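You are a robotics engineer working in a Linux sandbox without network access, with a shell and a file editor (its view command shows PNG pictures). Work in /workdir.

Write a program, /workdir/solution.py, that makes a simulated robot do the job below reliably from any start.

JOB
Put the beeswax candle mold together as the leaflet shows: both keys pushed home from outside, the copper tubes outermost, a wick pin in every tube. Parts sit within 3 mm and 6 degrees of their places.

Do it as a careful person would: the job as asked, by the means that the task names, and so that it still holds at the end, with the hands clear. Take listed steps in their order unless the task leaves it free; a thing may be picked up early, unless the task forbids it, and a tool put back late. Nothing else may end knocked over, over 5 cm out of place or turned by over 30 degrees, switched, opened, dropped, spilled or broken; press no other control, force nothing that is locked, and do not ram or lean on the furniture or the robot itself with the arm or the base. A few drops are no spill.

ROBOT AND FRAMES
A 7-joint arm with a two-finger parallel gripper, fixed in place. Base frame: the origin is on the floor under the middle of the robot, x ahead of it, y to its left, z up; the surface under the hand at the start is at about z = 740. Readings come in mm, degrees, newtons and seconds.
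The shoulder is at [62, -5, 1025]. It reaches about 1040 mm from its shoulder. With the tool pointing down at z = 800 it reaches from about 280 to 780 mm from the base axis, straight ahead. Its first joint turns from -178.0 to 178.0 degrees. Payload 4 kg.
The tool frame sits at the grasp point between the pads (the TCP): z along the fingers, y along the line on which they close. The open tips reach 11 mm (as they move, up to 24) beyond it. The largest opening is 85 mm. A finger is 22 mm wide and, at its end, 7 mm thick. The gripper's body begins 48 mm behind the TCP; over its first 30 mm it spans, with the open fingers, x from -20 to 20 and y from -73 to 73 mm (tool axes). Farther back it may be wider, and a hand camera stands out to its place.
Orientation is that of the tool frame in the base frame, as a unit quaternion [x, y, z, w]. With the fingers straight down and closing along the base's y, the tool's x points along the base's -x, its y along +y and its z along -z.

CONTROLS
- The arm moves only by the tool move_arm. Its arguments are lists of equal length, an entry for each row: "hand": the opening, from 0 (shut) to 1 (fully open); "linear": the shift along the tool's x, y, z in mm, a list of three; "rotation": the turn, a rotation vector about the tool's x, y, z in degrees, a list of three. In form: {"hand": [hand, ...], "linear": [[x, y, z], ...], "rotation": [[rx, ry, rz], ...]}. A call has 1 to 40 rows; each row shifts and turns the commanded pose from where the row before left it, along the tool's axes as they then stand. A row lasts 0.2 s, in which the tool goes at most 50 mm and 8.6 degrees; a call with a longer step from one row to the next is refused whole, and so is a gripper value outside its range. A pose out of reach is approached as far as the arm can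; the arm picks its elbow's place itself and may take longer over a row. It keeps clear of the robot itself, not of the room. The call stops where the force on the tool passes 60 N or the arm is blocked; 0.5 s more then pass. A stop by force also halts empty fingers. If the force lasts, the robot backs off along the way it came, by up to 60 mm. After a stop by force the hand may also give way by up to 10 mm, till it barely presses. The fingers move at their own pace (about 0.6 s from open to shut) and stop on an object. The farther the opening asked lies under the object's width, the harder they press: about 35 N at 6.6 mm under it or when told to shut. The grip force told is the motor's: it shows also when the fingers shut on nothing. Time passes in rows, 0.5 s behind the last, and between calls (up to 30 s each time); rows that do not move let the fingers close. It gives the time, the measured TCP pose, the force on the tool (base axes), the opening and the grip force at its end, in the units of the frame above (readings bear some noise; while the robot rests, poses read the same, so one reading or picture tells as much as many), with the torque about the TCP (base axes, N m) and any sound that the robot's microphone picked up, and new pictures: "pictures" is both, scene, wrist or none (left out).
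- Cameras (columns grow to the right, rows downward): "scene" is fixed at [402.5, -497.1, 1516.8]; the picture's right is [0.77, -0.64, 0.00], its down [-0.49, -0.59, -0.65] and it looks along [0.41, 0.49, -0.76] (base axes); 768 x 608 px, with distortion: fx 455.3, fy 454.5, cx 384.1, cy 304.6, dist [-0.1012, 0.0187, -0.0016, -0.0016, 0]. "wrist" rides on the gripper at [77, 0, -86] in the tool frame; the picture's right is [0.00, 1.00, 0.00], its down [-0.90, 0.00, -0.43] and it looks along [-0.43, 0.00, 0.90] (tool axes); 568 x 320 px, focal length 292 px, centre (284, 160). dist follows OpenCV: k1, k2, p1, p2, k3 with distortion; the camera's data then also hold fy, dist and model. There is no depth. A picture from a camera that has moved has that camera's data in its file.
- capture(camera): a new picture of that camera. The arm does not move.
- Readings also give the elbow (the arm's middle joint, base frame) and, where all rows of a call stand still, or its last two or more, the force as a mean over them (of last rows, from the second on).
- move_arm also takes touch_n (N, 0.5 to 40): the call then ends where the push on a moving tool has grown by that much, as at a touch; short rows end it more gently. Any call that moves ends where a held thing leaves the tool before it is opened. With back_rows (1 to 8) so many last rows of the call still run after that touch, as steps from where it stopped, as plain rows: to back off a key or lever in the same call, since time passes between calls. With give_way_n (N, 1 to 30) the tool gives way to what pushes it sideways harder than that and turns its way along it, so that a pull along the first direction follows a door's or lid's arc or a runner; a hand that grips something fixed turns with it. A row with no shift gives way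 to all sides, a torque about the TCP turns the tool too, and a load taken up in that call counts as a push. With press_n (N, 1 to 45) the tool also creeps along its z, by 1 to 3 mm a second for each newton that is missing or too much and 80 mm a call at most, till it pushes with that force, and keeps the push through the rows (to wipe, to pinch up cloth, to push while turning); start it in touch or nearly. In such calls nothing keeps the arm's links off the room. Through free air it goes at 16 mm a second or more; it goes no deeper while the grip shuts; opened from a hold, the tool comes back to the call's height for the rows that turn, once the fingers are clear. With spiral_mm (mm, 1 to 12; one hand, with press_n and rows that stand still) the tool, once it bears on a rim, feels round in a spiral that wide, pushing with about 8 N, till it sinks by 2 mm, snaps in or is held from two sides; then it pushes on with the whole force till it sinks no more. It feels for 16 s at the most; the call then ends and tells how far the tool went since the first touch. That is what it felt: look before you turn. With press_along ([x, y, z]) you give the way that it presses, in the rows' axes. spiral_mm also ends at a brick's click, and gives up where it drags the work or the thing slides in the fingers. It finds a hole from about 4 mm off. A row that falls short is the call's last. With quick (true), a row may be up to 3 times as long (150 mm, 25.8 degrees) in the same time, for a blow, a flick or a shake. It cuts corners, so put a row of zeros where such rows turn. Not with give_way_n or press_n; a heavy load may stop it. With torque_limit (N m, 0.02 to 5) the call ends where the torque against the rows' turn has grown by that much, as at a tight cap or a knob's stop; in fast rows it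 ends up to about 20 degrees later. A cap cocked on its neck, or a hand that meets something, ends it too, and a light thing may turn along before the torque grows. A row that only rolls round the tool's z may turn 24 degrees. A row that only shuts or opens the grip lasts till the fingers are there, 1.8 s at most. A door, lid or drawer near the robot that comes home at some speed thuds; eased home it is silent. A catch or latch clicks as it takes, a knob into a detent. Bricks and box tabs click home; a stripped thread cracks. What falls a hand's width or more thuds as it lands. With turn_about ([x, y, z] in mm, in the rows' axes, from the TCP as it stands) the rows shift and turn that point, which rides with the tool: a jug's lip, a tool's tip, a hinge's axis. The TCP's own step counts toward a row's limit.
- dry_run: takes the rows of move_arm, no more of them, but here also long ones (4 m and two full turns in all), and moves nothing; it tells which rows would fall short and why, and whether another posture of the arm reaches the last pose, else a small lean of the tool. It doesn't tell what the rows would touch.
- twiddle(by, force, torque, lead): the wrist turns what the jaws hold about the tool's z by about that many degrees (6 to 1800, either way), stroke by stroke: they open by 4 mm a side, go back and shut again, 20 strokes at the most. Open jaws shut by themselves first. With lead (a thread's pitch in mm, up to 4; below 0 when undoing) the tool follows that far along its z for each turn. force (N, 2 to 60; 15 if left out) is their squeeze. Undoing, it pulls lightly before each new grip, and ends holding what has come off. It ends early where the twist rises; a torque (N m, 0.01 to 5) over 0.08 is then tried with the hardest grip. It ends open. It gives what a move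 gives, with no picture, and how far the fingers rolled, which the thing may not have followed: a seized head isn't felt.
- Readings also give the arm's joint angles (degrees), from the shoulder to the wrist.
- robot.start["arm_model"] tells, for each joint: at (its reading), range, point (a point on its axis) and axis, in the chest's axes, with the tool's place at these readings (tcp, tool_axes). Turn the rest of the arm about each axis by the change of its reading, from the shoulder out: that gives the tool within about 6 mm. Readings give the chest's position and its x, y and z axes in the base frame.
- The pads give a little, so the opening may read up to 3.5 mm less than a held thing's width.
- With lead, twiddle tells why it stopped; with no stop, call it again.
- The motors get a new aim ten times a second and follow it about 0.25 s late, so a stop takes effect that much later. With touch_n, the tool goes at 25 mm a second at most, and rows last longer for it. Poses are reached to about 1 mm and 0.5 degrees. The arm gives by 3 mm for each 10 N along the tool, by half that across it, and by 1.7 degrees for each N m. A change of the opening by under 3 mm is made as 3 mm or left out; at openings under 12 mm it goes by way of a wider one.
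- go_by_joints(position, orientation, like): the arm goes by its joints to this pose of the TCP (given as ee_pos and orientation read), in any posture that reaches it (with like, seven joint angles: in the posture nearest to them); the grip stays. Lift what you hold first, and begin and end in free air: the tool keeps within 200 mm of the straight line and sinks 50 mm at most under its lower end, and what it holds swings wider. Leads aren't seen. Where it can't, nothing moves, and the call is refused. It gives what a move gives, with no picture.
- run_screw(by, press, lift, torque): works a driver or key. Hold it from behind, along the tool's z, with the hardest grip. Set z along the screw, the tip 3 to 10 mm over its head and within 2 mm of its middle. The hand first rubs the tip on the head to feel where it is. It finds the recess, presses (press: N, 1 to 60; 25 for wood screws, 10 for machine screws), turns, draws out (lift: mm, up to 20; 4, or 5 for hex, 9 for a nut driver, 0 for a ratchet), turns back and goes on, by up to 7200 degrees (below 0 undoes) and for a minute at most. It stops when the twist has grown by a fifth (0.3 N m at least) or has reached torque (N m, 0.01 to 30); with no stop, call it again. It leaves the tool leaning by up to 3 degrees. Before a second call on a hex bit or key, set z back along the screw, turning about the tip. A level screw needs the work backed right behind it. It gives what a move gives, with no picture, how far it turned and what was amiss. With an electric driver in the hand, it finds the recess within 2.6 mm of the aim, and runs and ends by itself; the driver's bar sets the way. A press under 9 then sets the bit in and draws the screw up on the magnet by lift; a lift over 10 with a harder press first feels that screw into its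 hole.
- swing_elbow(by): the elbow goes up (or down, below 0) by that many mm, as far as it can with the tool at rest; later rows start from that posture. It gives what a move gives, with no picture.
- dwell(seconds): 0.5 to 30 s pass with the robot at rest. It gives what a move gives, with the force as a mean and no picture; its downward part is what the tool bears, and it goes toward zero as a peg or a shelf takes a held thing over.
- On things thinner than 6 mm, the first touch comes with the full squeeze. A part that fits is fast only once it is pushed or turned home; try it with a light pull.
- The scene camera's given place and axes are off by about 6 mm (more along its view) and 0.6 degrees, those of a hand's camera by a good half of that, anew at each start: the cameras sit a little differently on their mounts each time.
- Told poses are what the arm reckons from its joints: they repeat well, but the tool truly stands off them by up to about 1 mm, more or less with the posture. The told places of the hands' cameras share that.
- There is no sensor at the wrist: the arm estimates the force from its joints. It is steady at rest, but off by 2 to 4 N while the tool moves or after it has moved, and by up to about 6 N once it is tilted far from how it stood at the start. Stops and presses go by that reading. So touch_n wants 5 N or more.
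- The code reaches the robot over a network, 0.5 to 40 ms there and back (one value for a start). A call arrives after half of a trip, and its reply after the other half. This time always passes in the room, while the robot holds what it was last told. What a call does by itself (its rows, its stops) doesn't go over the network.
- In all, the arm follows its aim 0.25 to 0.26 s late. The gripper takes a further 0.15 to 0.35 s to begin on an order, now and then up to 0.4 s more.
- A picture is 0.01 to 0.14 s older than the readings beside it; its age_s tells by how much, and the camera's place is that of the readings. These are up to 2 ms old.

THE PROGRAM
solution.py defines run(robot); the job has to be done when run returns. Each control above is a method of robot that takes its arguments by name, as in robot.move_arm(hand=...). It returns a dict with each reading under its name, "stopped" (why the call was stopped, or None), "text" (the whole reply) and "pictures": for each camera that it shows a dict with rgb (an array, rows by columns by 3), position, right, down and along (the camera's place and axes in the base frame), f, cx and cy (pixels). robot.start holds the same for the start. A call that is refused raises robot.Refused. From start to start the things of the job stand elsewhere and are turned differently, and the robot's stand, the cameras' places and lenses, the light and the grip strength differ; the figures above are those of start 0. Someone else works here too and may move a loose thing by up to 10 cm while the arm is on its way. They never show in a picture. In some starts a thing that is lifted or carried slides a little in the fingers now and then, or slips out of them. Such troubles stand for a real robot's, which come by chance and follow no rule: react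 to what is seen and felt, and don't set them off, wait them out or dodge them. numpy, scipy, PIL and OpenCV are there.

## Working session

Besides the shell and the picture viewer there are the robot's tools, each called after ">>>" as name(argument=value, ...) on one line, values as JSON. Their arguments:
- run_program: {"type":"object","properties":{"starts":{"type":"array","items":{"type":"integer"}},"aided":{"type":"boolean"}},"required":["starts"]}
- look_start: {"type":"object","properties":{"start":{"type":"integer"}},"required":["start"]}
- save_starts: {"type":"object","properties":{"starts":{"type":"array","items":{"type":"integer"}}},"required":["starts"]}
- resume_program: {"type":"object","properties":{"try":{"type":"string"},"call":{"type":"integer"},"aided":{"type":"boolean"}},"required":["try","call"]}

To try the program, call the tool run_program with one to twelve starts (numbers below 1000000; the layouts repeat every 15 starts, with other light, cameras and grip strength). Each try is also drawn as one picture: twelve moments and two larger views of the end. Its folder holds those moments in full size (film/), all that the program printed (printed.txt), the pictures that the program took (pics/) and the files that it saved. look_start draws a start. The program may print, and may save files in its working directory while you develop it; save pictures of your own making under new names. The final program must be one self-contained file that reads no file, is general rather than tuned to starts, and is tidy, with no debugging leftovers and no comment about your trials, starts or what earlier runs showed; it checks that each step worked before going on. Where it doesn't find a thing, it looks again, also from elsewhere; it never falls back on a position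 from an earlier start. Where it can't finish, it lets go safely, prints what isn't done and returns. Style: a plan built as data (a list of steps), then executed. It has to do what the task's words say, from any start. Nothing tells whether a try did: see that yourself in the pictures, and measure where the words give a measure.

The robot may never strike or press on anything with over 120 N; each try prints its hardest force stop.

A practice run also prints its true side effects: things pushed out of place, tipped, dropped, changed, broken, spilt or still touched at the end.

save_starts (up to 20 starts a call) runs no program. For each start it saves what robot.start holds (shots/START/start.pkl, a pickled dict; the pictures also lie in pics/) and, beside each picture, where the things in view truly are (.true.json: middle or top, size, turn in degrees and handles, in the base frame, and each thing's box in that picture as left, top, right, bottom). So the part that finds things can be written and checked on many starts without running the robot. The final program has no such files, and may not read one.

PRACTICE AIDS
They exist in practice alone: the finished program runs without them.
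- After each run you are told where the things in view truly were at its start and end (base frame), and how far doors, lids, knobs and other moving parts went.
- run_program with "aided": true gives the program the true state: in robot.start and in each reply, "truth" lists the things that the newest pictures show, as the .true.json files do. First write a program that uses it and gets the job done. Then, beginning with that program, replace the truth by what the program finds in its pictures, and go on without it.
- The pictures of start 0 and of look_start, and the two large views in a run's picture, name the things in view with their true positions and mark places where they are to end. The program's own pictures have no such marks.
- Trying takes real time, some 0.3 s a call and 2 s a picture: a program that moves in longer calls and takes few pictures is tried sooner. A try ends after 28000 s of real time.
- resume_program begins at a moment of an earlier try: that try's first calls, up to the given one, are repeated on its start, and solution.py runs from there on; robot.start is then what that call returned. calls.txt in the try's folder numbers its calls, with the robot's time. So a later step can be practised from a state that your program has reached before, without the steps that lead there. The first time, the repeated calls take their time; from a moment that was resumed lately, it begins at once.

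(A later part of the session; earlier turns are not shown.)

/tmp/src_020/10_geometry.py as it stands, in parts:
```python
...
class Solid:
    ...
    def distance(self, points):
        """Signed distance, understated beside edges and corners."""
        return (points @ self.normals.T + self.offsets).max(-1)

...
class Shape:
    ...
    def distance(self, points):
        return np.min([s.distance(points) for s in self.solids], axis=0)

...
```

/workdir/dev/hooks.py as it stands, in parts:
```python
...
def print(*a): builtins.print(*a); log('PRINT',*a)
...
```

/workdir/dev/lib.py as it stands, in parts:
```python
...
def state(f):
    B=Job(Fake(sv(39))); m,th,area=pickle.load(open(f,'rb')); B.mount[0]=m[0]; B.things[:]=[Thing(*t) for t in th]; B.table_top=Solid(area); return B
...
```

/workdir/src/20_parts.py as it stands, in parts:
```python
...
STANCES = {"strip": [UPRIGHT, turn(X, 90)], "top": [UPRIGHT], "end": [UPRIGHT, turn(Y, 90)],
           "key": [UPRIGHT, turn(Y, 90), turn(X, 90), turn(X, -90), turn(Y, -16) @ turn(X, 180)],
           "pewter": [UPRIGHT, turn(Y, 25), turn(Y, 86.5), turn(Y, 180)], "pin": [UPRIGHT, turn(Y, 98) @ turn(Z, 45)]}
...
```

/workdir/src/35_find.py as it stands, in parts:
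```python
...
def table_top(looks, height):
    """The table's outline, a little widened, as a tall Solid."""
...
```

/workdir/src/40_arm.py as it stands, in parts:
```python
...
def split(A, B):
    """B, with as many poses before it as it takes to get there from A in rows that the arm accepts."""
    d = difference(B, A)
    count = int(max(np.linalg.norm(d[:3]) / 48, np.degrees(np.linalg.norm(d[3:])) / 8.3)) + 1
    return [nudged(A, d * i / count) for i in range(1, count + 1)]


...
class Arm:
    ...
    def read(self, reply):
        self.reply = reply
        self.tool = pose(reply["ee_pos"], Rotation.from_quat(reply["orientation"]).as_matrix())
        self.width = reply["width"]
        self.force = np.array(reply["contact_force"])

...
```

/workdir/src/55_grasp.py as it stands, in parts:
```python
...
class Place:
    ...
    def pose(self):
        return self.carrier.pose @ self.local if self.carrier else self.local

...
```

>>> run_program(starts=[94,96,97,98,99])

```text
start 94: the program ran to its end; ended at 1070 s after 379 calls; force stops 0; side effects: none; picture: runs/023_start94/film.png
truly, at the start (base frame, mm): mold base middle [486.0, 223.0, 752.0], turned 151.0 degrees; sealing strip middle [525.0, 527.0, 758.0], turned 0.0 degrees; mold end middle [480.0, 463.0, 816.0], turned -90.0 degrees; locking key middle [353.0, 517.0, 758.0], turned -10.0 degrees; mold end middle [580.0, 463.0, 816.0], turned -90.0 degrees; locking key middle [374.0, 427.0, 758.0], turned -28.0 degrees; mold top middle [447.0, 655.0, 759.0], turned 18.0 degrees; copper tube middle [378.0, -77.0, 802.0], turned -88.0 degrees; wick pin middle [522.0, -4.0, 803.0], turned -88.0 degrees; pewter tube middle [512.0, -226.0, 751.0], turned -85.0 degrees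; wick pin middle [524.0, -74.0, 803.0], turned -88.0 degrees; pewter tube middle [381.0, -147.0, 802.0], turned -88.0 degrees; wick pin middle [526.0, -144.0, 803.0], turned -88.0 degrees; pewter tube middle [443.0, -75.0, 802.0], turned -88.0 degrees; wick pin middle [587.0, -2.0, 803.0], turned -88.0 degrees; pewter tube middle [446.0, -145.0, 802.0], turned -88.0 degrees
truly, at the end (base frame, mm): mold base middle [487.0, 223.0, 752.0], turned 152.0 degrees; sealing strip middle [486.0, 224.0, 764.0], turned -28.0 degrees; mold end middle [383.0, 280.0, 814.0], turned -28.0 degrees; locking key middle [377.0, 283.0, 863.0], turned 152.0 degrees; mold end middle [590.0, 167.0, 814.0], turned -28.0 degrees; locking key middle [594.0, 164.0, 863.0], turned -28.0 degrees; mold top middle [486.0, 223.0, 846.0], turned 151.0 degrees; copper tube middle [416.0, 261.0, 813.0], turned -75.0 degrees; wick pin middle [416.0, 261.0, 834.0], turned -119.0 degrees; pewter tube middle [529.0, 200.0, 813.0], turned -132.0 degrees; wick pin middle [444.0, 246.0, 834.0], turned -119.0 degrees; pewter tube middle [444.0, 246.0, 813.0], turned -69.0 degrees; wick pin middle [472.0, 231.0, 834.0], turned -119.0 degrees; pewter tube middle [472.0, 230.0, 813.0], turned -80.0 degrees; wick pin middle [501.0, 215.0, 834.0], turned -117.0 degrees; pewter tube middle [500.0, 215.0, 813.0], turned -63.0 degrees
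end 2: the end slipped out of the fingers
tube 2: the pewter slipped out of the fingers
tube 6: the copper slipped out of the fingers
The mold is assembled.

start 96: the program ran to its end; ended at 1504 s after 485 calls; force stops 0; side effects: none; picture: runs/023_start96/film.png
truly, at the start (base frame, mm): mold base middle [544.0, 81.0, 752.0], turned 1.0 degrees; sealing strip middle [578.0, 367.0, 758.0], turned -5.0 degrees; mold end middle [528.0, 307.0, 816.0], turned -95.0 degrees; locking key middle [469.0, 251.0, 750.0], turned -176.0 degrees; mold end middle [628.0, 299.0, 816.0], turned -95.0 degrees; locking key middle [398.0, 341.0, 758.0], turned -16.0 degrees; mold top middle [545.0, 445.0, 764.0], turned -5.0 degrees; copper tube middle [446.0, -240.0, 802.0], turned -87.0 degrees; wick pin middle [588.0, -163.0, 803.0], turned -87.0 degrees; pewter tube middle [582.0, -386.0, 751.0], turned -122.0 degrees; wick pin middle [592.0, -233.0, 803.0], turned -87.0 degrees; pewter tube middle [450.0, -310.0, 802.0], turned -87.0 degrees; wick pin middle [596.0, -303.0, 803.0], turned -87.0 degrees; pewter tube middle [545.0, -217.0, 802.0], turned -92.0 degrees; wick pin middle [653.0, -160.0, 803.0], turned -87.0 degrees; pewter tube middle [515.0, -306.0, 802.0], turned -87.0 degrees
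truly, at the end (base frame, mm): mold base middle [545.0, 81.0, 752.0], turned 1.0 degrees; sealing strip middle [546.0, 81.0, 764.0], turned 1.0 degrees; mold end middle [427.0, 78.0, 814.0], turned 1.0 degrees; locking key middle [669.0, 83.0, 863.0], turned 1.0 degrees; mold end middle [663.0, 83.0, 814.0], turned 1.0 degrees; locking key middle [422.0, 77.0, 863.0], turned -179.0 degrees; mold top middle [546.0, 80.0, 846.0], turned 1.0 degrees; copper tube middle [467.0, 79.0, 813.0], turned -47.0 degrees; wick pin middle [467.0, 78.0, 834.0], turned -89.0 degrees; pewter tube middle [594.0, 82.0, 813.0], turned 17.0 degrees; wick pin middle [499.0, 79.0, 834.0], turned -88.0 degrees; pewter tube middle [498.0, 79.0, 813.0], turned -37.0 degrees; wick pin middle [530.0, 80.0, 834.0], turned -87.0 degrees; pewter tube middle [530.0, 80.0, 813.0], turned -50.0 degrees; wick pin middle [561.0, 80.0, 834.0], turned -89.0 degrees; pewter tube middle [562.0, 81.0, 813.0], turned -48.0 degrees
key 2: the arm stopped on its way: stopped in row 12: the held thing left the tool; the commanded pose is now the measured one
the key slipped out of the fingers
The mold is assembled.

start 97: the program ran to its end; ended at 6590 s after 1506 calls; force stops 0; side effects: none; picture: runs/023_start97/film.png
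truly, at the start (base frame, mm): mold base middle [539.0, 212.0, 752.0], turned -116.0 degrees; sealing strip middle [534.0, 527.0, 758.0], turned 0.0 degrees; mold end middle [489.0, 464.0, 816.0], turned -90.0 degrees; locking key middle [537.0, 411.0, 754.0], turned 120.0 degrees; mold end middle [589.0, 463.0, 816.0], turned -90.0 degrees; locking key middle [381.0, 424.0, 756.0], turned -156.0 degrees; mold top middle [469.0, 671.0, 756.0], turned 12.0 degrees; copper tube middle [385.0, -100.0, 802.0], turned -89.0 degrees; wick pin middle [529.0, -29.0, 803.0], turned -89.0 degrees; pewter tube middle [331.0, -30.0, 751.0], turned -12.0 degrees; wick pin middle [531.0, -99.0, 803.0], turned -89.0 degrees; pewter tube middle [694.0, -171.0, 751.0], turned -158.0 degrees; wick pin middle [533.0, -169.0, 803.0], turned -89.0 degrees; pewter tube middle [646.0, -142.0, 751.0], turned 172.0 degrees; wick pin middle [594.0, -27.0, 803.0], turned -89.0 degrees; pewter tube middle [451.0, -169.0, 802.0], turned -89.0 degrees
truly, at the end (base frame, mm): mold base middle [539.0, 212.0, 752.0], turned -116.0 degrees; sealing strip middle [539.0, 211.0, 764.0], turned 64.0 degrees; mold end middle [486.0, 106.0, 814.0], turned -116.0 degrees; locking key middle [484.0, 100.0, 863.0], turned -116.0 degrees; mold end middle [591.0, 317.0, 814.0], turned -116.0 degrees; locking key middle [592.0, 322.0, 863.0], turned 64.0 degrees; mold top middle [538.0, 211.0, 846.0], turned 64.0 degrees; copper tube middle [503.0, 140.0, 813.0], turned -41.0 degrees; wick pin middle [529.0, -29.0, 803.0], turned -89.0 degrees; pewter tube middle [179.0, -91.0, 57.0], turned 145.0 degrees; wick pin middle [531.0, -99.0, 803.0], turned -89.0 degrees; pewter tube middle [545.0, 225.0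, 813.0], turned 17.0 degrees; wick pin middle [533.0, -169.0, 803.0], turned -89.0 degrees; pewter tube middle [531.0, 196.0, 813.0], turned 22.0 degrees; wick pin middle [594.0, -27.0, 803.0], turned -89.0 degrees; pewter tube middle [517.0, 169.0, 813.0], turned -43.0 degrees
key 2: the key has moved
tube 3: the pewter slipped out of the fingers
tube 3: the pewter is not where it was
tube 5: the pewter is not where it was
tube 5: the pewter is not where it was
tube 5: the pewter is not where it was
tube 5: the pewter is not where it was
tube 5: the pewter is not where it was
tube 5: the pewter is not where it was
tube 5: the pewter is not where it was
tube 5: the pewter is not where it was
tube 5: the pewter is not where it was
tube 5: the pewter is not where it was
tube 5: the pewter is not where it was
tube 5: the pewter is not where it was
tube 5: the pewter is not where it was
tube 5: the pewter is not where it was
tube 5: the pewter is not where it was
tube 5: the pewter is not where it was
tube 5: the pewter is not where it was
tube 5: the pewter is not where it was
tube 5: the pewter is not where it was
tube 5: the pewter is not where it was
tube 5: the pewter is not where it was
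tube 5: the pewter is not where it was
tube 5: the pewter is not where it was
tube 5: the pewter is not where it was
tube 5: the pewter is not where it was
tube 5: the pewter is not where it was
tube 5: the pewter is not where it was
tube 5: the pewter is not where it was
tube 5: the pewter is not where it was
tube 5: the pewter is not where it was
tube 5: the pewter is not where it was
tube 5: the pewter is not where it was
tube 5: the pewter is not where it was
tube 5: the pewter is not where it was
tube 5: the pewter is not where it was
tube 5: the pewter is not where it was
tube 5: the pewter is not where it was
tube 5: the pewter is not where it was
tube 5: the pewter is not where it was
tube 5: the pewter is not where it was
Not done: tube 5, wick pin 1, wick pin 2, wick pin 3, wick pin 4, wick pin 5, wick pin 6, last check

start 98: the program ran to its end; ended at 1123 s after 387 calls; force stops 0; side effects: none; picture: runs/023_start98/film.png
truly, at the start (base frame, mm): mold base middle [486.0, 152.0, 752.0], turned 78.0 degrees; sealing strip middle [575.0, 427.0, 758.0], turned 0.0 degrees; mold end middle [530.0, 363.0, 816.0], turned -90.0 degrees; locking key middle [421.0, 425.0, 758.0], turned 0.0 degrees; mold end middle [630.0, 363.0, 816.0], turned -90.0 degrees; locking key middle [464.0, 330.0, 758.0], turned 0.0 degrees; mold top middle [535.0, 502.0, 764.0], turned 0.0 degrees; copper tube middle [430.0, -195.0, 802.0], turned -90.0 degrees; wick pin middle [575.0, -127.0, 803.0], turned -90.0 degrees; pewter tube middle [455.0, -48.0, 751.0], turned -112.0 degrees; wick pin middle [576.0, -197.0, 803.0], turned -90.0 degrees; pewter tube middle [430.0, -265.0, 802.0], turned -90.0 degrees; wick pin middle [575.0, -267.0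, 803.0], turned -90.0 degrees; pewter tube middle [495.0, -195.0, 802.0], turned -90.0 degrees; wick pin middle [640.0, -127.0, 803.0], turned -90.0 degrees; pewter tube middle [722.0, -262.0, 751.0], turned 164.0 degrees
truly, at the end (base frame, mm): mold base middle [486.0, 153.0, 752.0], turned 78.0 degrees; sealing strip middle [486.0, 153.0, 764.0], turned 78.0 degrees; mold end middle [461.0, 37.0, 814.0], turned -102.0 degrees; locking key middle [512.0, 274.0, 863.0], turned 78.0 degrees; mold end middle [510.0, 268.0, 814.0], turned -102.0 degrees; locking key middle [459.0, 31.0, 863.0], turned -102.0 degrees; mold top middle [486.0, 153.0, 846.0], turned 78.0 degrees; copper tube middle [469.0, 75.0, 813.0], turned -15.0 degrees; wick pin middle [469.0, 76.0, 834.0], turned -12.0 degrees; pewter tube middle [496.0, 201.0, 813.0], turned 18.0 degrees; wick pin middle [475.0, 106.0, 834.0], turned -13.0 degrees; pewter tube middle [476.0, 106.0, 813.0], turned -8.0 degrees; wick pin middle [483.0, 137.0, 834.0], turned -13.0 degrees; pewter tube middle [482.0, 137.0, 813.0], turned -17.0 degrees; wick pin middle [489.0, 169.0, 834.0], turned -13.0 degrees; pewter tube middle [489.0, 169.0, 813.0], turned 43.0 degrees
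end 1: the arm stopped on its way: stopped in row 2: the held thing left the tool; the commanded pose is now the measured one
the end slipped out of the fingers
tube 2: the pewter slipped out of the fingers
The mold is assembled.

start 99: the program ran to its end; ended at 1164 s after 386 calls; force stops 0; side effects: none; picture: runs/023_start99/film.png
truly, at the start (base frame, mm): mold base middle [603.0, 75.0, 752.0], turned -175.0 degrees; sealing strip middle [625.0, 327.0, 758.0], turned 0.0 degrees; mold end middle [580.0, 263.0, 816.0], turned -90.0 degrees; locking key middle [489.0, 273.0, 758.0], turned 23.0 degrees; mold end middle [680.0, 263.0, 816.0], turned -90.0 degrees; locking key middle [555.0, 190.0, 750.0], turned -32.0 degrees; mold top middle [585.0, 402.0, 764.0], turned 0.0 degrees; copper tube middle [498.0, -295.0, 802.0], turned -89.0 degrees; wick pin middle [643.0, -224.0, 803.0], turned -89.0 degrees; pewter tube middle [479.0, -159.0, 751.0], turned 135.0 degrees; wick pin middle [643.0, -294.0, 803.0], turned -89.0 degrees; pewter tube middle [790.0, -349.0, 751.0], turned -142.0 degrees; wick pin middle [644.0, -364.0, 803.0], turned -89.0 degrees; pewter tube middle [563.0, -294.0, 802.0], turned -89.0 degrees; wick pin middle [707.0, -223.0, 803.0], turned -89.0 degrees; pewter tube middle [613.0, -344.0, 799.0], turned -155.0 degrees
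truly, at the end (base frame, mm): mold base middle [603.0, 75.0, 752.0], turned -175.0 degrees; sealing strip middle [603.0, 75.0, 764.0], turned 5.0 degrees; mold end middle [486.0, 65.0, 814.0], turned 5.0 degrees; locking key middle [480.0, 64.0, 863.0], turned -175.0 degrees; mold end middle [721.0, 85.0, 814.0], turned 5.0 degrees; locking key middle [727.0, 85.0, 863.0], turned 5.0 degrees; mold top middle [604.0, 74.0, 846.0], turned 5.0 degrees; copper tube middle [525.0, 68.0, 813.0], turned -44.0 degrees; wick pin middle [524.0, 67.0, 834.0], turned -85.0 degrees; pewter tube middle [620.0, 76.0, 813.0], turned 65.0 degrees; wick pin middle [557.0, 72.0, 834.0], turned -86.0 degrees; pewter tube middle [651.0, 78.0, 813.0], turned 71.0 degrees; wick pin middle [588.0, 73.0, 834.0], turned -85.0 degrees; pewter tube middle [556.0, 71.0, 813.0], turned -54.0 degrees; wick pin middle [619.0, 77.0, 834.0], turned -86.0 degrees; pewter tube middle [588.0, 74.0, 813.0], turned 51.0 degrees
The mold is assembled.
```

```bash
cd /workdir; grep -n '=====\|PRINT\|SHOVE\|ASIDE' runs/023_start97/log.txt | sed -n 1,30p | cut -c1-160; cat dev/lg.sh
```

```text
5:[ 23   92  179  51] ===== sealing strip
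24:[ 40  171  264  55] ===== end 1
40:[ 55  213  312  57] ===== end 2
54:[ 69  246  349  59] ===== top
69:[ 83  292  405  64] ===== key 1
90:[105  349  473  66] ===== key 2
96:[109  361  484  67] PRINT key 2: the key has moved
119:[137  441  576  79] ===== check of the keys
125:[141  452  588  79] ===== tube 1
141:[154  493  636  83] ===== tube 2
156:[168  535  688  87] ===== tube 3
163:[175  554  708  89] PRINT tube 3: the pewter slipped out of the fingers
166:[180  567  727  93] PRINT tube 3: the pewter is not where it was
180:[197  623  814  99] ===== tube 4
194:[213  675  897 105] ===== tube 5
206:[242  802 1096 157] PRINT tube 5: the pewter is not where it was
215:[274  940 1299 202] PRINT tube 5: the pewter is not where it was
225:[305 1081 1518 251] PRINT tube 5: the pewter is not where it was
236:[337 1224 1739 304] PRINT tube 5: the pewter is not where it was
247:[369 1373 1964 357] PRINT tube 5: the pewter is not where it was
258:[402 1521 2176 410] PRINT tube 5: the pewter is not where it was
269:[433 1664 2394 462] PRINT tube 5: the pewter is not where it was
279:[467 1804 2605 505] PRINT tube 5: the pewter is not where it was
290:[499 1939 2811 553] PRINT tube 5: the pewter is not where it was
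301:[530 2081 3023 609] PRINT tube 5: the pewter is not where it was
302:[532 2087 3030 609] ===== tube 6
321:[549 2142 3124 616] ===== tube 5
333:[578 2277 3336 670] PRINT tube 5: the pewter is not where it was
345:[610 2422 3552 727] PRINT tube 5: the pewter is not where it was
356:[641 2575 3788 791] PRINT tube 5: the pewter is not where it was
# dev/lg.sh RUN from to [full]: log lines between call numbers
awk -v a=$2 -v b=$3 '{n=substr($0,2,3)+0} n>=a&&n<=b' runs/$1/log.txt | { [ -n "$4" ] && cat || grep -v "  study\|  mold\|  hold"; } | sed -E 's/^\[ *([0-9]+) +([0-9]+) +[0-9]+ +[0-9]+\]/\1 t\2/; s/the force on the tool changed by as much as was asked; the commanded pose now lies on the row.s line, as far along as the tool got/TOUCH/; s/out of reach, approached as far as the arm can/OOR/; s/; the commanded pose is now the measured one//' | cut -c1-190
```

View /workdir/runs/023_start97/film.png

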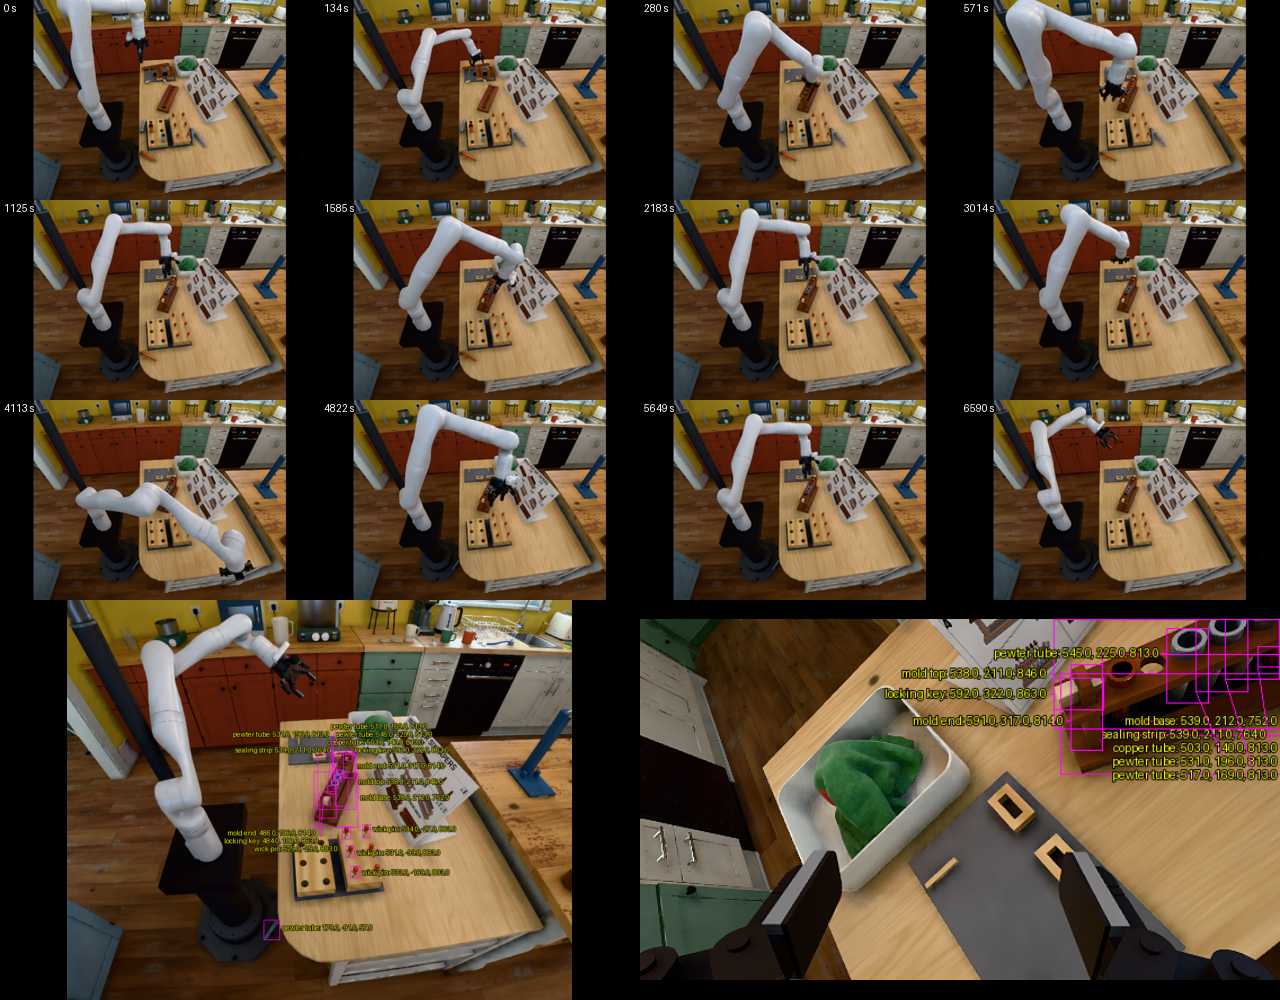

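```bash
cd /workdir; sh dev/lg.sh 023_start97 168 242 full | cut -c1-170; sed -n 172,177p runs/023_start97/joints.txt; cat dev/poses.py; grep -h "slipped" -B7 runs/023_start9[468]/log.txt runs/02[12]*/log.txt | grep "pick\|slipped" | cut -c1-150
```

```text
168 t535   mold 0.69 [0.5 0.1 0. ] [0. 0. 0.]
168 t535   study pewter 0.8 [0.7 0.6 0.8] [-0.  -0.1  5.9]
168 t535 SEATED pewter 0.8 [0.5 0.2 0.8] 0.1 0.9
168 t535 ===== tube 3
170 t544   study pewter 0.78 [0.5 0.3 0.1] [-0.1 -1.1  0.1]
170 t544 locate pewter [330.6 -29.4 751.8] up [-22. -97.   6.] moved 0.7 q 0.78
170 t544 pick pewter cost 7.1 at (0, 0, 47) w28.4 tilt 27 open 48 room 8 to base [531.7 197.9 812.5]
172 t548   study pewter 0.78 [0.4 0.2 0. ] [-0.   0.   0.1]
174 t552   grip err [-0.1 -0.3 -0.3] [ 0.   0.  -0.1] F [0.8 0.6 3.5]
175 t554    reply stopped in row 9: the held thing left the tool |  F [ 1.8 -2.   0.4] w 18.0
175 t554 PRINT tube 3: the pewter slipped out of the fingers
180 t567   study pewter 0.02 [1.4 0.7 0.8] [0.  0.4 0.5]
180 t567   study pewter 0.44 [ -62.8 -143.8  159.3] [ -2.3  27.2 103.7]
180 t567 PRINT tube 3: the pewter is not where it was
184 t580   study pewter 0.78 [-0.6  0.4  0.3] [-0.5 -2.4 -0.1]
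184 t580 locate pewter [ 646.2 -141.6  751.8] up [14. 99.  5.] moved 0.9 q 0.78
184 t580 pick pewter cost 7.3 at (0, 0, 47) w28.4 tilt 30 open 48 room 23 to base [531.7 197.9 812.5]
186 t591   study pewter 0.8 [ 0.2 -0.5 -0. ] [-0.1  0.   0. ]
188 t595   grip err [-0.2  0.3 -0.1] [ 0.  -0.2 -0.2] F [1.2 0.8 1.9]
189 t597   hold [69, 69, 69, 61, 59] [ 0.  -0.4 -0.1] [ 0.2  0.1 -0.3] w 27.7
189 t597 put cost 4.4 tilt 60 open 48 early 4.5 room 32 on base
191 t608   hold [61, 62, 50, 62, 62] [0.1 0.1 0.6] [-0.  -0.6  0.1] w 27.7
191 t608   mold 0.58 [-0.9 -0.1  0. ] [0. 0. 0.]
192 t613   insert short -1.4 F [ 2.   1.3 -1.6] [1.3 0.  0.5] [-0.2  0.1  0.1]
197 t623   mold 0.7 [0.3 0.3 0. ] [0. 0. 0.]
197 t623   study pewter 0.71 [-0.2  1.2  0.8] [-0.2 -0.   0.3]
197 t623 SEATED pewter 0.71 [-0.   0.8  0.8] 0.2 0.3
197 t623 ===== tube 4
199 t632   study pewter 0.8 [-0.1  0.2 -0.2] [-0.5 -0.3 -0.2]
199 t632 locate pewter [ 694.1 -170.9  752. ] up [-38.  92.   5.] moved 0.8 q 0.8
199 t632 pick pewter cost 7.1 at (0, 0, 47) w28.4 tilt 30 open 48 room 47 to base [545.3 226.2 812.5]
202 t644   study pewter 0.77 [ 0.6 -0.  -0. ] [ 0.1  0.  -0. ]
204 t648   grip err [0.4 0.3 0. ] [-0.   0.1 -0.1] F [0.6 0.  1.3]
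205 t650   hold [61, 67, 67, 57, 43] [ 0.2 -0.   0.7] [-0.1 -0.7  0.2] w 27.7
205 t650 put cost 4.5 tilt 59 open 48 early 4.5 room 30 on base
208 t662   hold [63, 62, 52, 62, 62] [-0.1  0.2  0.3] [-0.1 -0.3  0.1] w 27.7
208 t662   mold 0.5 [-0.8 -0.5  0. ] [0. 0. 0.]
209 t667   insert short 0.4 F [3.  2.3 0. ] [-0.6 -0.3  0.2] [ 0.2 -0.2 -0.1]
213 t675   mold 0.69 [0.8 0.3 0. ] [ 0.  0. -0.]
213 t675   study pewter 0.74 [-0.2  0.7  1. ] [0.4 0.2 0.6]
213 t675 SEATED pewter 0.74 [-0.2 -0.2  1. ] 0.4 0.6
213 t675 ===== tube 5
223 t701   mold 0.78 [-0.2 -0.3  0. ] [0. 0. 0.]
223 t701   mold 0.79 [-0.3 -0.   0. ] [ 0.  0. -0.]
223 t701   mold 0.55 [1.2 0.  0. ] [ 0.   0.  -0.1]
223 t701   mold 0.46 [-5.9 -0.1  0. ] [ 0.   0.  -0.1]
228 t726   mold 0.8 [0.1 0.1 0. ] [ 0.   0.  -0.1]
236 t759 survey [ 3.3 -0.8 -5.3] [-0.3  0.1 -0.4] {}
239 t792   study pewter 0.17 [-0.3  0.4 -0.6] [ 0.8  0.5 -0.8]
239 t792   study pewter 0.15 [-0.3  0.7 -1.4] [ 1.6  0.1 -1.2]
242 t802   study tray 0.75 [-0.1  0.7  0. ] [-0.  -0.   0.1]
242 t802   study pewter 0.27 [ 0.7  0.4 -1.9] [ 1.2 -1.7 -1.8]
242 t802   study pewter 0.3 [ 1.3  0.2 -2.7] [ 1.5 -2.5 -1.7]
242 t802 PRINT tube 5: the pewter is not where it was
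171 -41.0 30.0 -18.0 121.0 -5.0 44.0 141.0 362.0 121.0 46.0 153.0 4 18 342.0 -80.0 830.0 -0.12 0.28 -0.95
172 -58.0 31.0 -18.0 130.0 -24.0 36.0 140.0 409.0 130.0 41.0 153.0 5 9 317.0 -86.0 822.0 0.1 0.44 -0.89
173 -58.0 39.0 -18.0 130.0 -25.0 28.0 144.0 415.0 131.0 35.0 162.0 8 8 318.0 -86.0 777.0 0.09 0.44 -0.89
174 -58.0 39.0 -18.0 130.0 -25.0 28.0 144.0 415.0 131.0 35.0 162.0 8 8 318.0 -86.0 777.0 0.1 0.44 -0.89
175 -58.0 28.0 -18.0 129.0 -24.0 40.0 139.0 406.0 129.0 44.0 150.0 5 10 318.0 -86.0 837.0 0.1 0.44 -0.89
176 -58.0 28.0 -18.0 129.0 -24.0 40.0 139.0 405.0 129.0 44.0 150.0 4 10 318.0 -86.0 837.0 0.1 0.44 -0.89
# python dev/poses.py RUN from to : tool poses of the pictures
exec(open('/workdir/dev/lib.py').read())
for f in sorted(glob.glob(f'/workdir/runs/{sys.argv[1]}/pics/*_wrist.json')):
    n=int(os.path.basename(f).split('_')[0])
    if int(sys.argv[2])<=n<=int(sys.argv[3]):
        j=json.load(open(f)); T=pose(j['position'],np.column_stack([j['right'],j['down'],j['along']]))@inv(CAM); print(n,T[:3,3].round(),'z',T[:3,2].round(2),'x',T[:3,0].round(2))
[ 54  200  289  60] pick end cost 0.8 at (0, 0, 48) w14 tilt 15 open 34 room 47 to base [589.4 166.9 813.5]
[ 59  211  303  60] PRINT end 2: the end slipped out of the fingers
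[158  485  625  79] pick pewter cost 0.6 at (0, 0, 47) w28.4 tilt 0 open 48 room 20 to base [443.3 246.7 812.5]
[163  494  634  79] PRINT tube 2: the pewter slipped out of the fingers
[225  676  865 103] pick copper cost 12.9 at (0, 0, 47) w28.4 tilt 34 open 35 room 7 to rack [ 380.9 -147.2  801.9]
[230  691  879 103] PRINT tube 6: the copper slipped out of the fingers
[111  351  482  74] PRINT the key slipped out of the fingers
[ 62  214  323  67] PRINT the end slipped out of the fingers
[171  508  654  89] pick pewter cost 0.3 at (0, 0, 47) w28.4 tilt 1 open 48 room 33 to base [475.2 105.5 812.5]
[176  517  663  89] PRINT tube 2: the pewter slipped out of the fingers
[219  716 1044 258] pick pewter cost 9.9 at (0, 0, 47) w28.4 tilt 39 open 48 room 26 to rack [ 429.6 -215.3  802. ]
[224  736 1065 258] PRINT tube 5: the pewter slipped out of the fingers
[195  597  821 125] pick pewter cost 11.6 at (0, 0, 47) w28.4 tilt 24 open 35 room 7 to base [591.5 -39.5 812.5]
[200  633  849 125] PRINT tube 5: the pewter slipped out of the fingers
[221  697  936 141] pick pewter cost 7.5 at (0, 0, 47) w28.4 tilt 27 open 48 room 6 to base [591.5 -39.5 812.5]
[226  709  947 141] PRINT tube 5: the pewter slipped out of the fingers
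[179  582  804 128] pick pewter cost 3.1 at (0, 0, 47) w28.4 tilt 15 open 35 room 13 to None [ 480.  -280.   751.7]
[184  597  819 128] PRINT tube 5: the pewter slipped out of the fingers
```

```bash
cd /workdir; cat src/55_grasp.py
```

```text
# ---------------------------------------------------------------- grasps

@dataclass(eq=False)
class Pinch:
    """Where the pads can close on a part: about a point, along an axis, with the tips so far beyond it."""
    centre: tuple
    axis: np.ndarray
    width: float
    depths: tuple
    cost: float = 0.0


TUBE_PINCHES = [Pinch((0, 0, 47), Y, 28.4, (5, 8, 2, -1)), Pinch((0, 0, 24), Y, 21.5, (5, 2), 1.0),
                Pinch((0, 0, 0), Y, 20.4, (5, 2), 1.0), Pinch((0, 0, -26), Y, 19.2, (4, 1), 1.2)]
PINCHES = {
    "strip": [Pinch((x, 0, 4), Y, 30, (4, 7, 2), abs(x) / 50) for x in (0, -16, 16, -32, 32, -64, 64)]
    + [Pinch((x, y, 0), Z, 20, (4,), 1 + abs(x) / 50) for x in (0, -32, 32) for y in (-9, 9)],
    "end": [Pinch((0, 0, 48), X, 14, (14, 6)), Pinch((0, 0, 48), Y, 36, (14, 6, 2, -1), 0.3),
            Pinch((0, 0, 0), Y, 56, (4,), 1.0)],
    "top": [Pinch((x, 0, 0), Y, 56, (8, 5, 2, -1), abs(x) / 25) for x in (0, -20, 20, -40, 40, -80, 80, -120, 120)]
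    + [Pinch((x, 0, 0), turn(X, a) @ Y, 57.7, (5, 3), 3 + abs(x) / 25) for x in (0, -40, 40, -80, 80) for a in (-14, 14)],
    "key": [Pinch((16.5, 0, 0), Y, 18, (7, 4, 1)), Pinch((20, 0, 0), Y, 18, (7, 4, 1), 0.5),
            Pinch((14, 0, 0), Z, 19.6, (6, 3), 0.5), Pinch((0, 0, -4.5), X, 48, (4, 0), 1.0)],
    "pewter": TUBE_PINCHES, "copper": TUBE_PINCHES,
    "pin": [Pinch((0, 0, 48), turn(Z, a) @ Y, 14.8, (12, 8, 5, 2), abs(a) / 200) for a in (0, -22, 22, -34, 34, 45)]
    + [Pinch((0, 0, 42), turn(Z, 45) @ Y, 14.8, (0, -2), 1.2)]
    + [Pinch((0, 0, z), turn(Z, a) @ Y, 3.1, (6,), 6 - z / 30) for z in (2, -20, -40) for a in (45, 20, 70)],
}
MARGINS = (10.0, 6.0, 3.5)
APPROACH = 45.0
STEEPEST = 80.0
CAMERA_TO_PADS = (-77, 0, 100)  # a part that points this way in the tool's axes does not show its pitch
CLEAR, GRAZING = 1.2, -1.0  # the room that the hand keeps, as a rule and as a last resort


@lru_cache(maxsize=None)
def holds(kind, grain):
    """All ways in which the hand fits round a part: the cost, the pinch, and the tool's pose in the part's frame."""
    found, part = [], SHAPES[kind]
    for pinch in PINCHES[kind]:
        first = -Z if pinch.axis @ Z == 0 else X
        for y, pitch, (rank, depth) in itertools.product((pinch.axis, -pinch.axis), range(0, 360, grain), enumerate(pinch.depths)):
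            z = turn(y, pitch) @ first
            tool = pose(pinch.centre - z * (tip_reach(pinch.width) - depth), np.column_stack([np.cross(y, z), y, z]))
            hand = finger_shape(round(pinch.width + 5)), WRIST
            if min(min(clearance(shape, tool, [(part, np.eye(4))], -FAR), clearance(part, np.eye(4), [(shape, tool)], -FAR))
                   for shape in hand) > 1.8:
                end_on = (kind in ROUND) * max(0, 25 - angle(tool[:3, :3] @ CAMERA_TO_PADS, -Z))
                found.append((pinch.cost + 0.25 * rank + end_on / 2, pinch, tool))
    return found


def equivalents(kind, T, grain):
    """The turns of a part at T about its own origin that change nothing."""
    if kind not in TUBES:
        return SYMMETRY.get(kind, [np.eye(4)])
    level = heading(T[2, :2]) if T[2, 2] < 0.99 else 0.0
    return [spin(Z, level + a) for a in range(0, 360, grain)]


def backward(tool):
    """The way in which the hand comes and goes: as nearly upward as the pads allow."""
    return unit(Z - tool[2, 1] * tool[:3, 1])


@dataclass(eq=False)
class Place:
    """Where a part is to go: its pose on a carrier (or on the table), the start of its last straight way there
    in its own axes, and by how much it may be let go early on that way."""
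    carrier: Thing
    local: np.ndarray
    entry: np.ndarray
    early: float = 0.0

    @property
    def pose(self):
        return self.carrier.pose @ self.local if self.carrier else self.local

    @property
    def way(self):
        return self.pose[:3, :3] @ self.entry


@dataclass(eq=False)
class Dock:
    """The hand at one end of a move: the part's equivalent turn there, the opening, and how early it lets go."""
    cost: float
    twist: np.ndarray
    opening: float
    early: float


@dataclass(eq=False)
class Grasp:
    cost: float
    pinch: Pinch
    hold: np.ndarray
    take: Dock
    place: Place


def resting(T):
    """The place from which a part that lies at T is lifted."""
    return Place(None, T, 60 * T[2, :3])


class Berth:
    """Judges the ways in which the hand can be at a place with a part, among the other things: in steps of
    `grain` degrees, and keeping `least` mm clear."""

    def __init__(self, planner, thing, place, grain=15, least=CLEAR):
        self.planner, self.kind, self.place, self.grain, self.least = planner, thing.kind, place, grain, least
        self.bodies, self.fumbles = planner.bodies(thing), thing.fumbles
        self.twists = np.array(equivalents(thing.kind, place.pose, grain))
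        self.options, self.docks = {}, {}

    def ranked(self, tool):
        """The part's equivalent turns that put the tool in reach and not too aslant, cheapest first."""
        key, kinematics = tool.tobytes(), self.planner.kinematics
        if key not in self.options:
            poses = self.place.pose @ self.twists @ tool
            cost = (np.degrees(np.arccos(np.clip(-poses[:, 2, 2], -1, 1))) / 30) ** 2 + (poses[:, 2, 1] / 0.3) ** 2
            room = kinematics.room(poses)
            cost += np.maximum(0, 30 - room) / 40 + np.abs(kinematics.posture(poses)[3]) / 400
            for T in self.fumbles:
                cost += 2 * (np.linalg.norm((poses - T)[:, :3, 3], axis=1) < 8) * (angle(poses[:, :3, 2], T[:3, 2]) < 20)
            good = (room > 0) & (-poses[:, 2, 2] > np.cos(np.radians(STEEPEST)))
            self.options[key] = [(cost[i], self.twists[i]) for i in np.argsort(cost) if good[i]]
        return self.options[key]

    def dock(self, tool, width):
        """The cheapest of those turns that leaves room for the hand, both holding and open, or None."""
        key, gap, way = tool.tobytes(), self.planner.gap, self.place.way
        if key in self.docks:
            return self.docks[key]
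        best = None
        for (cost, twist), short in itertools.product(self.ranked(tool), sorted({0, self.place.early / 2, self.place.early})):
            cost += 0.06 * short
            if best and cost >= best.cost:
                continue
            T = shifted(self.place.pose @ twist @ tool, unit(way) * short)
            holding = [shifted(T, way * share) for share in (0.3, 0.6, 1)]
            leaving = [shifted(T, backward(T) * by) for by in (0, 10, 25, APPROACH)]
            shut = gap([T], width, self.bodies)[0]
            if shut < self.least or self.planner.kinematics.room(np.array([holding[-1], leaving[-1]])).min() < 0:
                continue
            shut = min(shut, gap(holding, width, self.bodies).min())
            for rank, margin in enumerate(MARGINS):
                opening = min(width + 2 * margin, FULL_WIDTH)
                spare = min(shut, gap(leaving, opening, self.bodies).min())
                total = cost + 0.25 * rank + 0.12 * max(0, 4 - spare)
                if spare >= self.least and (not best or total < best.cost):
                    best = Dock(total, twist, opening, short)
                if spare >= min(shut, 4):
                    break
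        self.docks[key] = best
        return best


def best_grasp(source, goal=None):
    """The best way to take a part from one berth and to set it down in another, or None."""
    ends, best = [source, goal] if goal else [source], None
    options = [(cost + sum(end.ranked(tool)[0][0] for end in ends), cost, pinch, tool)
               for cost, pinch, tool in holds(source.kind, source.grain) if all(end.ranked(tool) for end in ends)]
    for bound, cost, pinch, tool in sorted(options, key=lambda option: option[0]):
        if best and bound >= best.cost:
            break
        if all(end.dock(tool, pinch.width) for end in ends):
            docks = [end.dock(tool, pinch.width) for end in ends]
            cost += sum(dock.cost for dock in docks)
            if not best or cost < best.cost:
                best = Grasp(cost, pinch, inv(tool), docks[0], goal and goal.place)
    return best


def pusher(planner, thing, way, distance):
    """A tool pose with the shut fingers just behind a part, from which they can push it that far, or None."""
    middle, others = thing.pose[:3, 3], planner.bodies(thing)
    behind = middle + way * (((apply(thing.pose, thing.shape.corners) - middle) @ way).min() - 20)
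    floor = max(TABLE, thing.shape.lowest(thing.pose))
    leans = [(0, 0), *itertools.product((8, 16, 25, 35, 45), range(0, 360, 20))]
    for (lean, toward), height, yaw in itertools.product(leans, (3, 6, 9), range(0, 360, 90)):
        z = leaning(heading(way) + toward, lean)
        tool = pose(behind - tip_reach(0) * z, pointing(z, heading(way) + yaw))
        tool = shifted(tool, (floor + height - finger_shape(0).lowest(tool)) * Z)
        path = np.array([shifted(tool, by * way) for by in np.linspace(0, distance + 10, 7)]
                        + [shifted(tool, rise * Z) for rise in (APPROACH / 2, APPROACH)])
        if (planner.kinematics.room(path).min() > 0 and planner.gap([tool], 0, planner.bodies())[0] > 1
                and planner.gap(path, 0, others).min() > 2):
            return tool
    return None


def best_push(planner, thing, table_top):
    """A push that brings a part to a roomier place where it can be grasped: the tool's pose and the shift, or None.
    Short pushes along the part's own axes are preferred, for it goes straightest that way."""
    T = thing.pose @ equivalents(thing.kind, thing.pose, 15)[0]
    along = heading(T[:3, 2] if T[2, 2] ** 2 < 0.5 else T[:3, 0])
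    inside = max(table_top.distance(T[:3, 3]) + 10, -60)
    slants, distances = np.array(list(itertools.product(range(0, 360, 30), (20, 30, 45, 70, 100, 140)))).T
    ways = np.array([turn(Z, along + slant) @ X for slant in slants])
    merit = planner.roominess(thing, table_top, T[:3, 3] + ways * distances[:, None]) - distances / 3 - 15 * (slants % 90 > 0)
    for way, distance in ((ways[i], distances[i]) for i in np.argsort(-merit)):
        path = [shifted(T, by * way + 2 * Z) for by in range(10, distance + 1, 5)]
        if clearance(thing.shape, path, planner.bodies(thing), -FAR).min() > -2 and table_top.distance(path[-1][:3, 3]) < inside:
            tool = pusher(planner, thing, way, distance)
            if tool is not None and best_grasp(Berth(planner, thing, resting(shifted(T, distance * way)), least=CLEAR + 1)):
                return tool, distance * way
    return None
```

```bash
cd /workdir; cat > dev/t25.py <<'EOF'
exec(open('/workdir/dev/lib.py').read())
seen={}
for run in sorted(glob.glob('/workdir/runs/0[12]*'))[::-1]:
    st=sorted(glob.glob(run+'/s*_survey.pkl'))
    n=int(run.split('start')[1])
    if not st or n%15 in seen or run.endswith('022_start94'): continue
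    try: B=state(st[0])
    except Exception as e: continue
    seen[n%15]=(st[0],B)
for l in sorted(seen):
    f,B=seen[l]
    out=[]
    for t in B.things:
        if t.kind in STANCES:
            d=-B.table_top.distance(t.pose[:3,3])-15
            if d<95: out.append(f"{t.kind}{'|' if t.pose[2,2]>.8 else '-'} {t.pose[0,3]:.0f},{t.pose[1,3]:.0f} d{d:.0f}")
    print(l,f[14:],'minx',round(B.table_top.corners[:,0].min()+15),'; '.join(out))
pickle.dump({l:f for l,(f,B) in seen.items()},open('/workdir/dev/layouts.pkl','wb'))
EOF
python dev/t25.py; for r in 023_start94 023_start98 021_start89 022_start95 022_start100 023_start96; do grep -h "locate\|slipped" runs/$r/log.txt | grep -A1 -B1 slipped | cut -c20-130; done
```

```text
0 022_start90/s022_survey.pkl minx 410 pewter- 472,-28 d62; key| 496,417 d86
1 021_start91/s022_survey.pkl minx 400 pewter- 464,60 d64; pewter| 480,-165 d75
2 022_start92/s024_survey.pkl minx 360 pewter| 429,-201 d60; pewter- 382,-159 d16; copper| 430,-131 d67; copper- 444,-299 d69; key| 441,336 d81
3 021_start78/s022_survey.pkl minx 360 pewter| 425,-196 d65; copper| 430,-126 d70; key| 383,464 d23
4 023_start94/s022_survey.pkl minx 310 pewter| 381,-147 d71; copper- 403,37 d93; copper| 379,-77 d69; key| 352,517 d42; key| 373,427 d63
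5 022_start95/s022_survey.pkl minx 300 pewter- 358,-219 d43; copper| 381,-96 d81; copper- 337,-247 d18; key| 360,478 d60; key| 344,384 d44
6 023_start96/s022_survey.pkl minx 360 pewter| 450,-310 d90; copper| 447,-239 d87; key| 398,341 d38
7 023_start97/s023_survey.pkl minx 310 pewter- 330,-30 d20; copper| 385,-99 d75; copper- 356,-246 d42; key| 381,424 d71
8 023_start98/s023_survey.pkl minx 350 pewter| 429,-267 d71; copper| 430,-195 d80; key| 421,425 d71
9 023_start99/s025_survey.pkl minx 400 pewter- 478,-158 d78; key| 488,274 d88
10 022_start100/s023_survey.pkl minx 350 pewter| 432,-356 d82; pewter- 429,-430 d75; copper| 431,-285 d81; key| 390,310 d34
11 021_start86/s023_survey.pkl minx 310 pewter- 345,-35 d35; pewter| 379,-265 d66; copper| 380,-195 d70; key| 372,424 d62
12 021_start87/s024_survey.pkl minx 350 key| 421,373 d71
13 017_start58/s022_survey.pkl minx 410 pewter- 525,-402 d13; pewter| 480,-215 d70; pewter- 433,-185 d23; copper| 480,-145 d70; key| 476,384 d66
14 021_start89/s023_survey.pkl minx 360 pewter- 428,-14 d61; pewter| 430,-215 d58; copper| 430,-145 d60; key| 421,474 d61
 locate end [579.3 463.  815.7] up [  0.  -0. 100.] moved 0.8 q 0.74
 PRINT end 2: the end slipped out of the fingers
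 locate end [578.8 463.5 815.4] up [ -0.   0. 100.] moved 69.4 q 0.81

 locate pewter [ 380.3 -147.2  801.5] up [  0.   0. 100.] moved 0.9 q 0.72
 PRINT tube 2: the pewter slipped out of the fingers
 locate pewter [ 379.5 -146.9  802.1] up [  0.   0. 100.] moved 42.2 q 0.77

 locate copper [403.   36.4 755.2] up [-99.  14.  -2.] moved 0.9 q 0.79
 PRINT tube 6: the copper slipped out of the fingers
 locate copper [409.1  64.5 751.6] up [-98.  18.   6.] moved 84.2 q 0.82
 locate end [530.1 362.8 815.1] up [  0.  -0. 100.] moved 1.2 q 0.74
 PRINT the end slipped out of the fingers
 locate end [530.1 362.  815.4] up [ -0.   0. 100.] moved 80.1 q 0.7

 locate pewter [ 429.7 -266.2  802.6] up [ -1.   2. 100.] moved 1.6 q 0.72
 PRINT tube 2: the pewter slipped out of the fingers
 locate pewter [ 427.9 -264.7  802. ] up [ -0.   0. 100.] moved 42.1 q 0.71
 locate pewter [538.5 -87.3 760.3] up [ -5. 100.   6.] moved 11.5 q 0.8
 PRINT tube 5: the pewter slipped out of the fingers
 locate pewter [542.1 -67.3 757.5] up [ -4. 100.   1.] moved 92.3 q 0.75
 locate pewter [ 357.3 -218.9  751.8] up [-86.  51.   6.] moved 0.8 q 0.8
 PRINT tube 5: the pewter slipped out of the fingers
 locate pewter [ 356.7 -220.4  751.9] up [-86.  51.   6.] moved 80.4 q 0.75
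 locate pewter [ 699.6 -342.9  753.2] up [   8. -100.    3.] moved 3.5 q 0.77
 PRINT tube 5: the pewter slipped out of the fingers
 locate pewter [ 769.7 -331.3  751.7] up [ 39. -92.   6.] moved 115.9 q 0.86
 locate pewter [462.8 -98.4 751.7] up [-52.  85.   6.] moved 4.3 q 0.86
 PRINT tube 5: the pewter slipped out of the fingers
 locate pewter [ 458.9 -106.3  751.7] up [-39.  92.   6.] moved 76.5 q 0.86
 locate key [468.6 251.4 750.3] up [ -1.   0. 100.] moved 1.3 q 0.75
 PRINT the key slipped out of the fingers
 locate key [600.6 149.2 750.2] up [-81. -59.   1.] moved 141.4 q 0.71
```

```bash
cd /workdir; python dev/poses.py 023_start97 215 260 | head -30
```

```text
215 [ 389.  -24. 1013.] z [-0.25  0.09 -0.96] x [-0.07  0.99  0.11]
218 [ 399.  -22. 1057.] z [-0.25  0.09 -0.96] x [-0.07  0.99  0.11]
219 [ 671. -125.  841.] z [-0.15 -0.35 -0.93] x [-0.48  0.84 -0.24]
220 [ 670. -155.  841.] z [-0.14 -0.04 -0.99] x [-0.45  0.89  0.03]
222 [672. -86. 819.] z [-0.29 -0.41 -0.86] x [ 0.   -0.9   0.43]
225 [660. -84. 815.] z [-0.29 -0.42 -0.86] x [-0.01 -0.9   0.44]
228 [520. 216. 976.] z [ 0.49 -0.72 -0.5 ] x [-0.27  0.42 -0.87]
231 [519. 215. 921.] z [ 0.48 -0.71 -0.51] x [-0.28  0.43 -0.86]
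232 [517. 197. 910.] z [ 0.26 -0.19 -0.95] x [-0.53  0.79 -0.3 ]
234 [549. 169. 904.] z [-0.22  0.09 -0.97] x [0.01 1.   0.09]
235 [ 691. -186.  843.] z [-0. -0. -1.] x [ 0.  1. -0.]
236 [ 676. -229.  817.] z [ 0.19  0.51 -0.84] x [-0.12  0.86  0.49]
239 [ 688. -111.  816.] z [-0.04 -0.51 -0.86] x [ 0.46 -0.78  0.44]
243 [ 678. -116.  793.] z [-0.04 -0.51 -0.86] x [ 0.46 -0.78  0.43]
246 [536. 242. 974.] z [ 0.47 -0.71 -0.51] x [-0.28  0.43 -0.86]
249 [535. 240. 919.] z [ 0.47 -0.72 -0.51] x [-0.29  0.42 -0.86]
250 [533. 224. 910.] z [ 0.26 -0.19 -0.95] x [-0.55  0.78 -0.3 ]
251 [564. 197. 905.] z [-0.23  0.09 -0.97] x [-0.01  1.    0.1 ]
255 [ 410.  595. 1082.] z [ 0.3   0.2  -0.93] x [0.77 0.52 0.36]
256 [ 450.  348. 1080.] z [ 0.29  0.11 -0.95] x [0.88 0.35 0.31]
257 [ 496.  101. 1079.] z [ 0.25  0.04 -0.97] x [0.96 0.15 0.26]
258 [ 518. -168. 1080.] z [ 0.3  -0.02 -0.96] x [ 0.95 -0.07  0.3 ]
259 [ 635. -255. 1080.] z [ 0.63 -0.11 -0.77] x [ 0.75 -0.13  0.64]
260 [ 612.   15. 1080.] z [ 0.61  0.04 -0.79] x [0.79 0.05 0.61]
```

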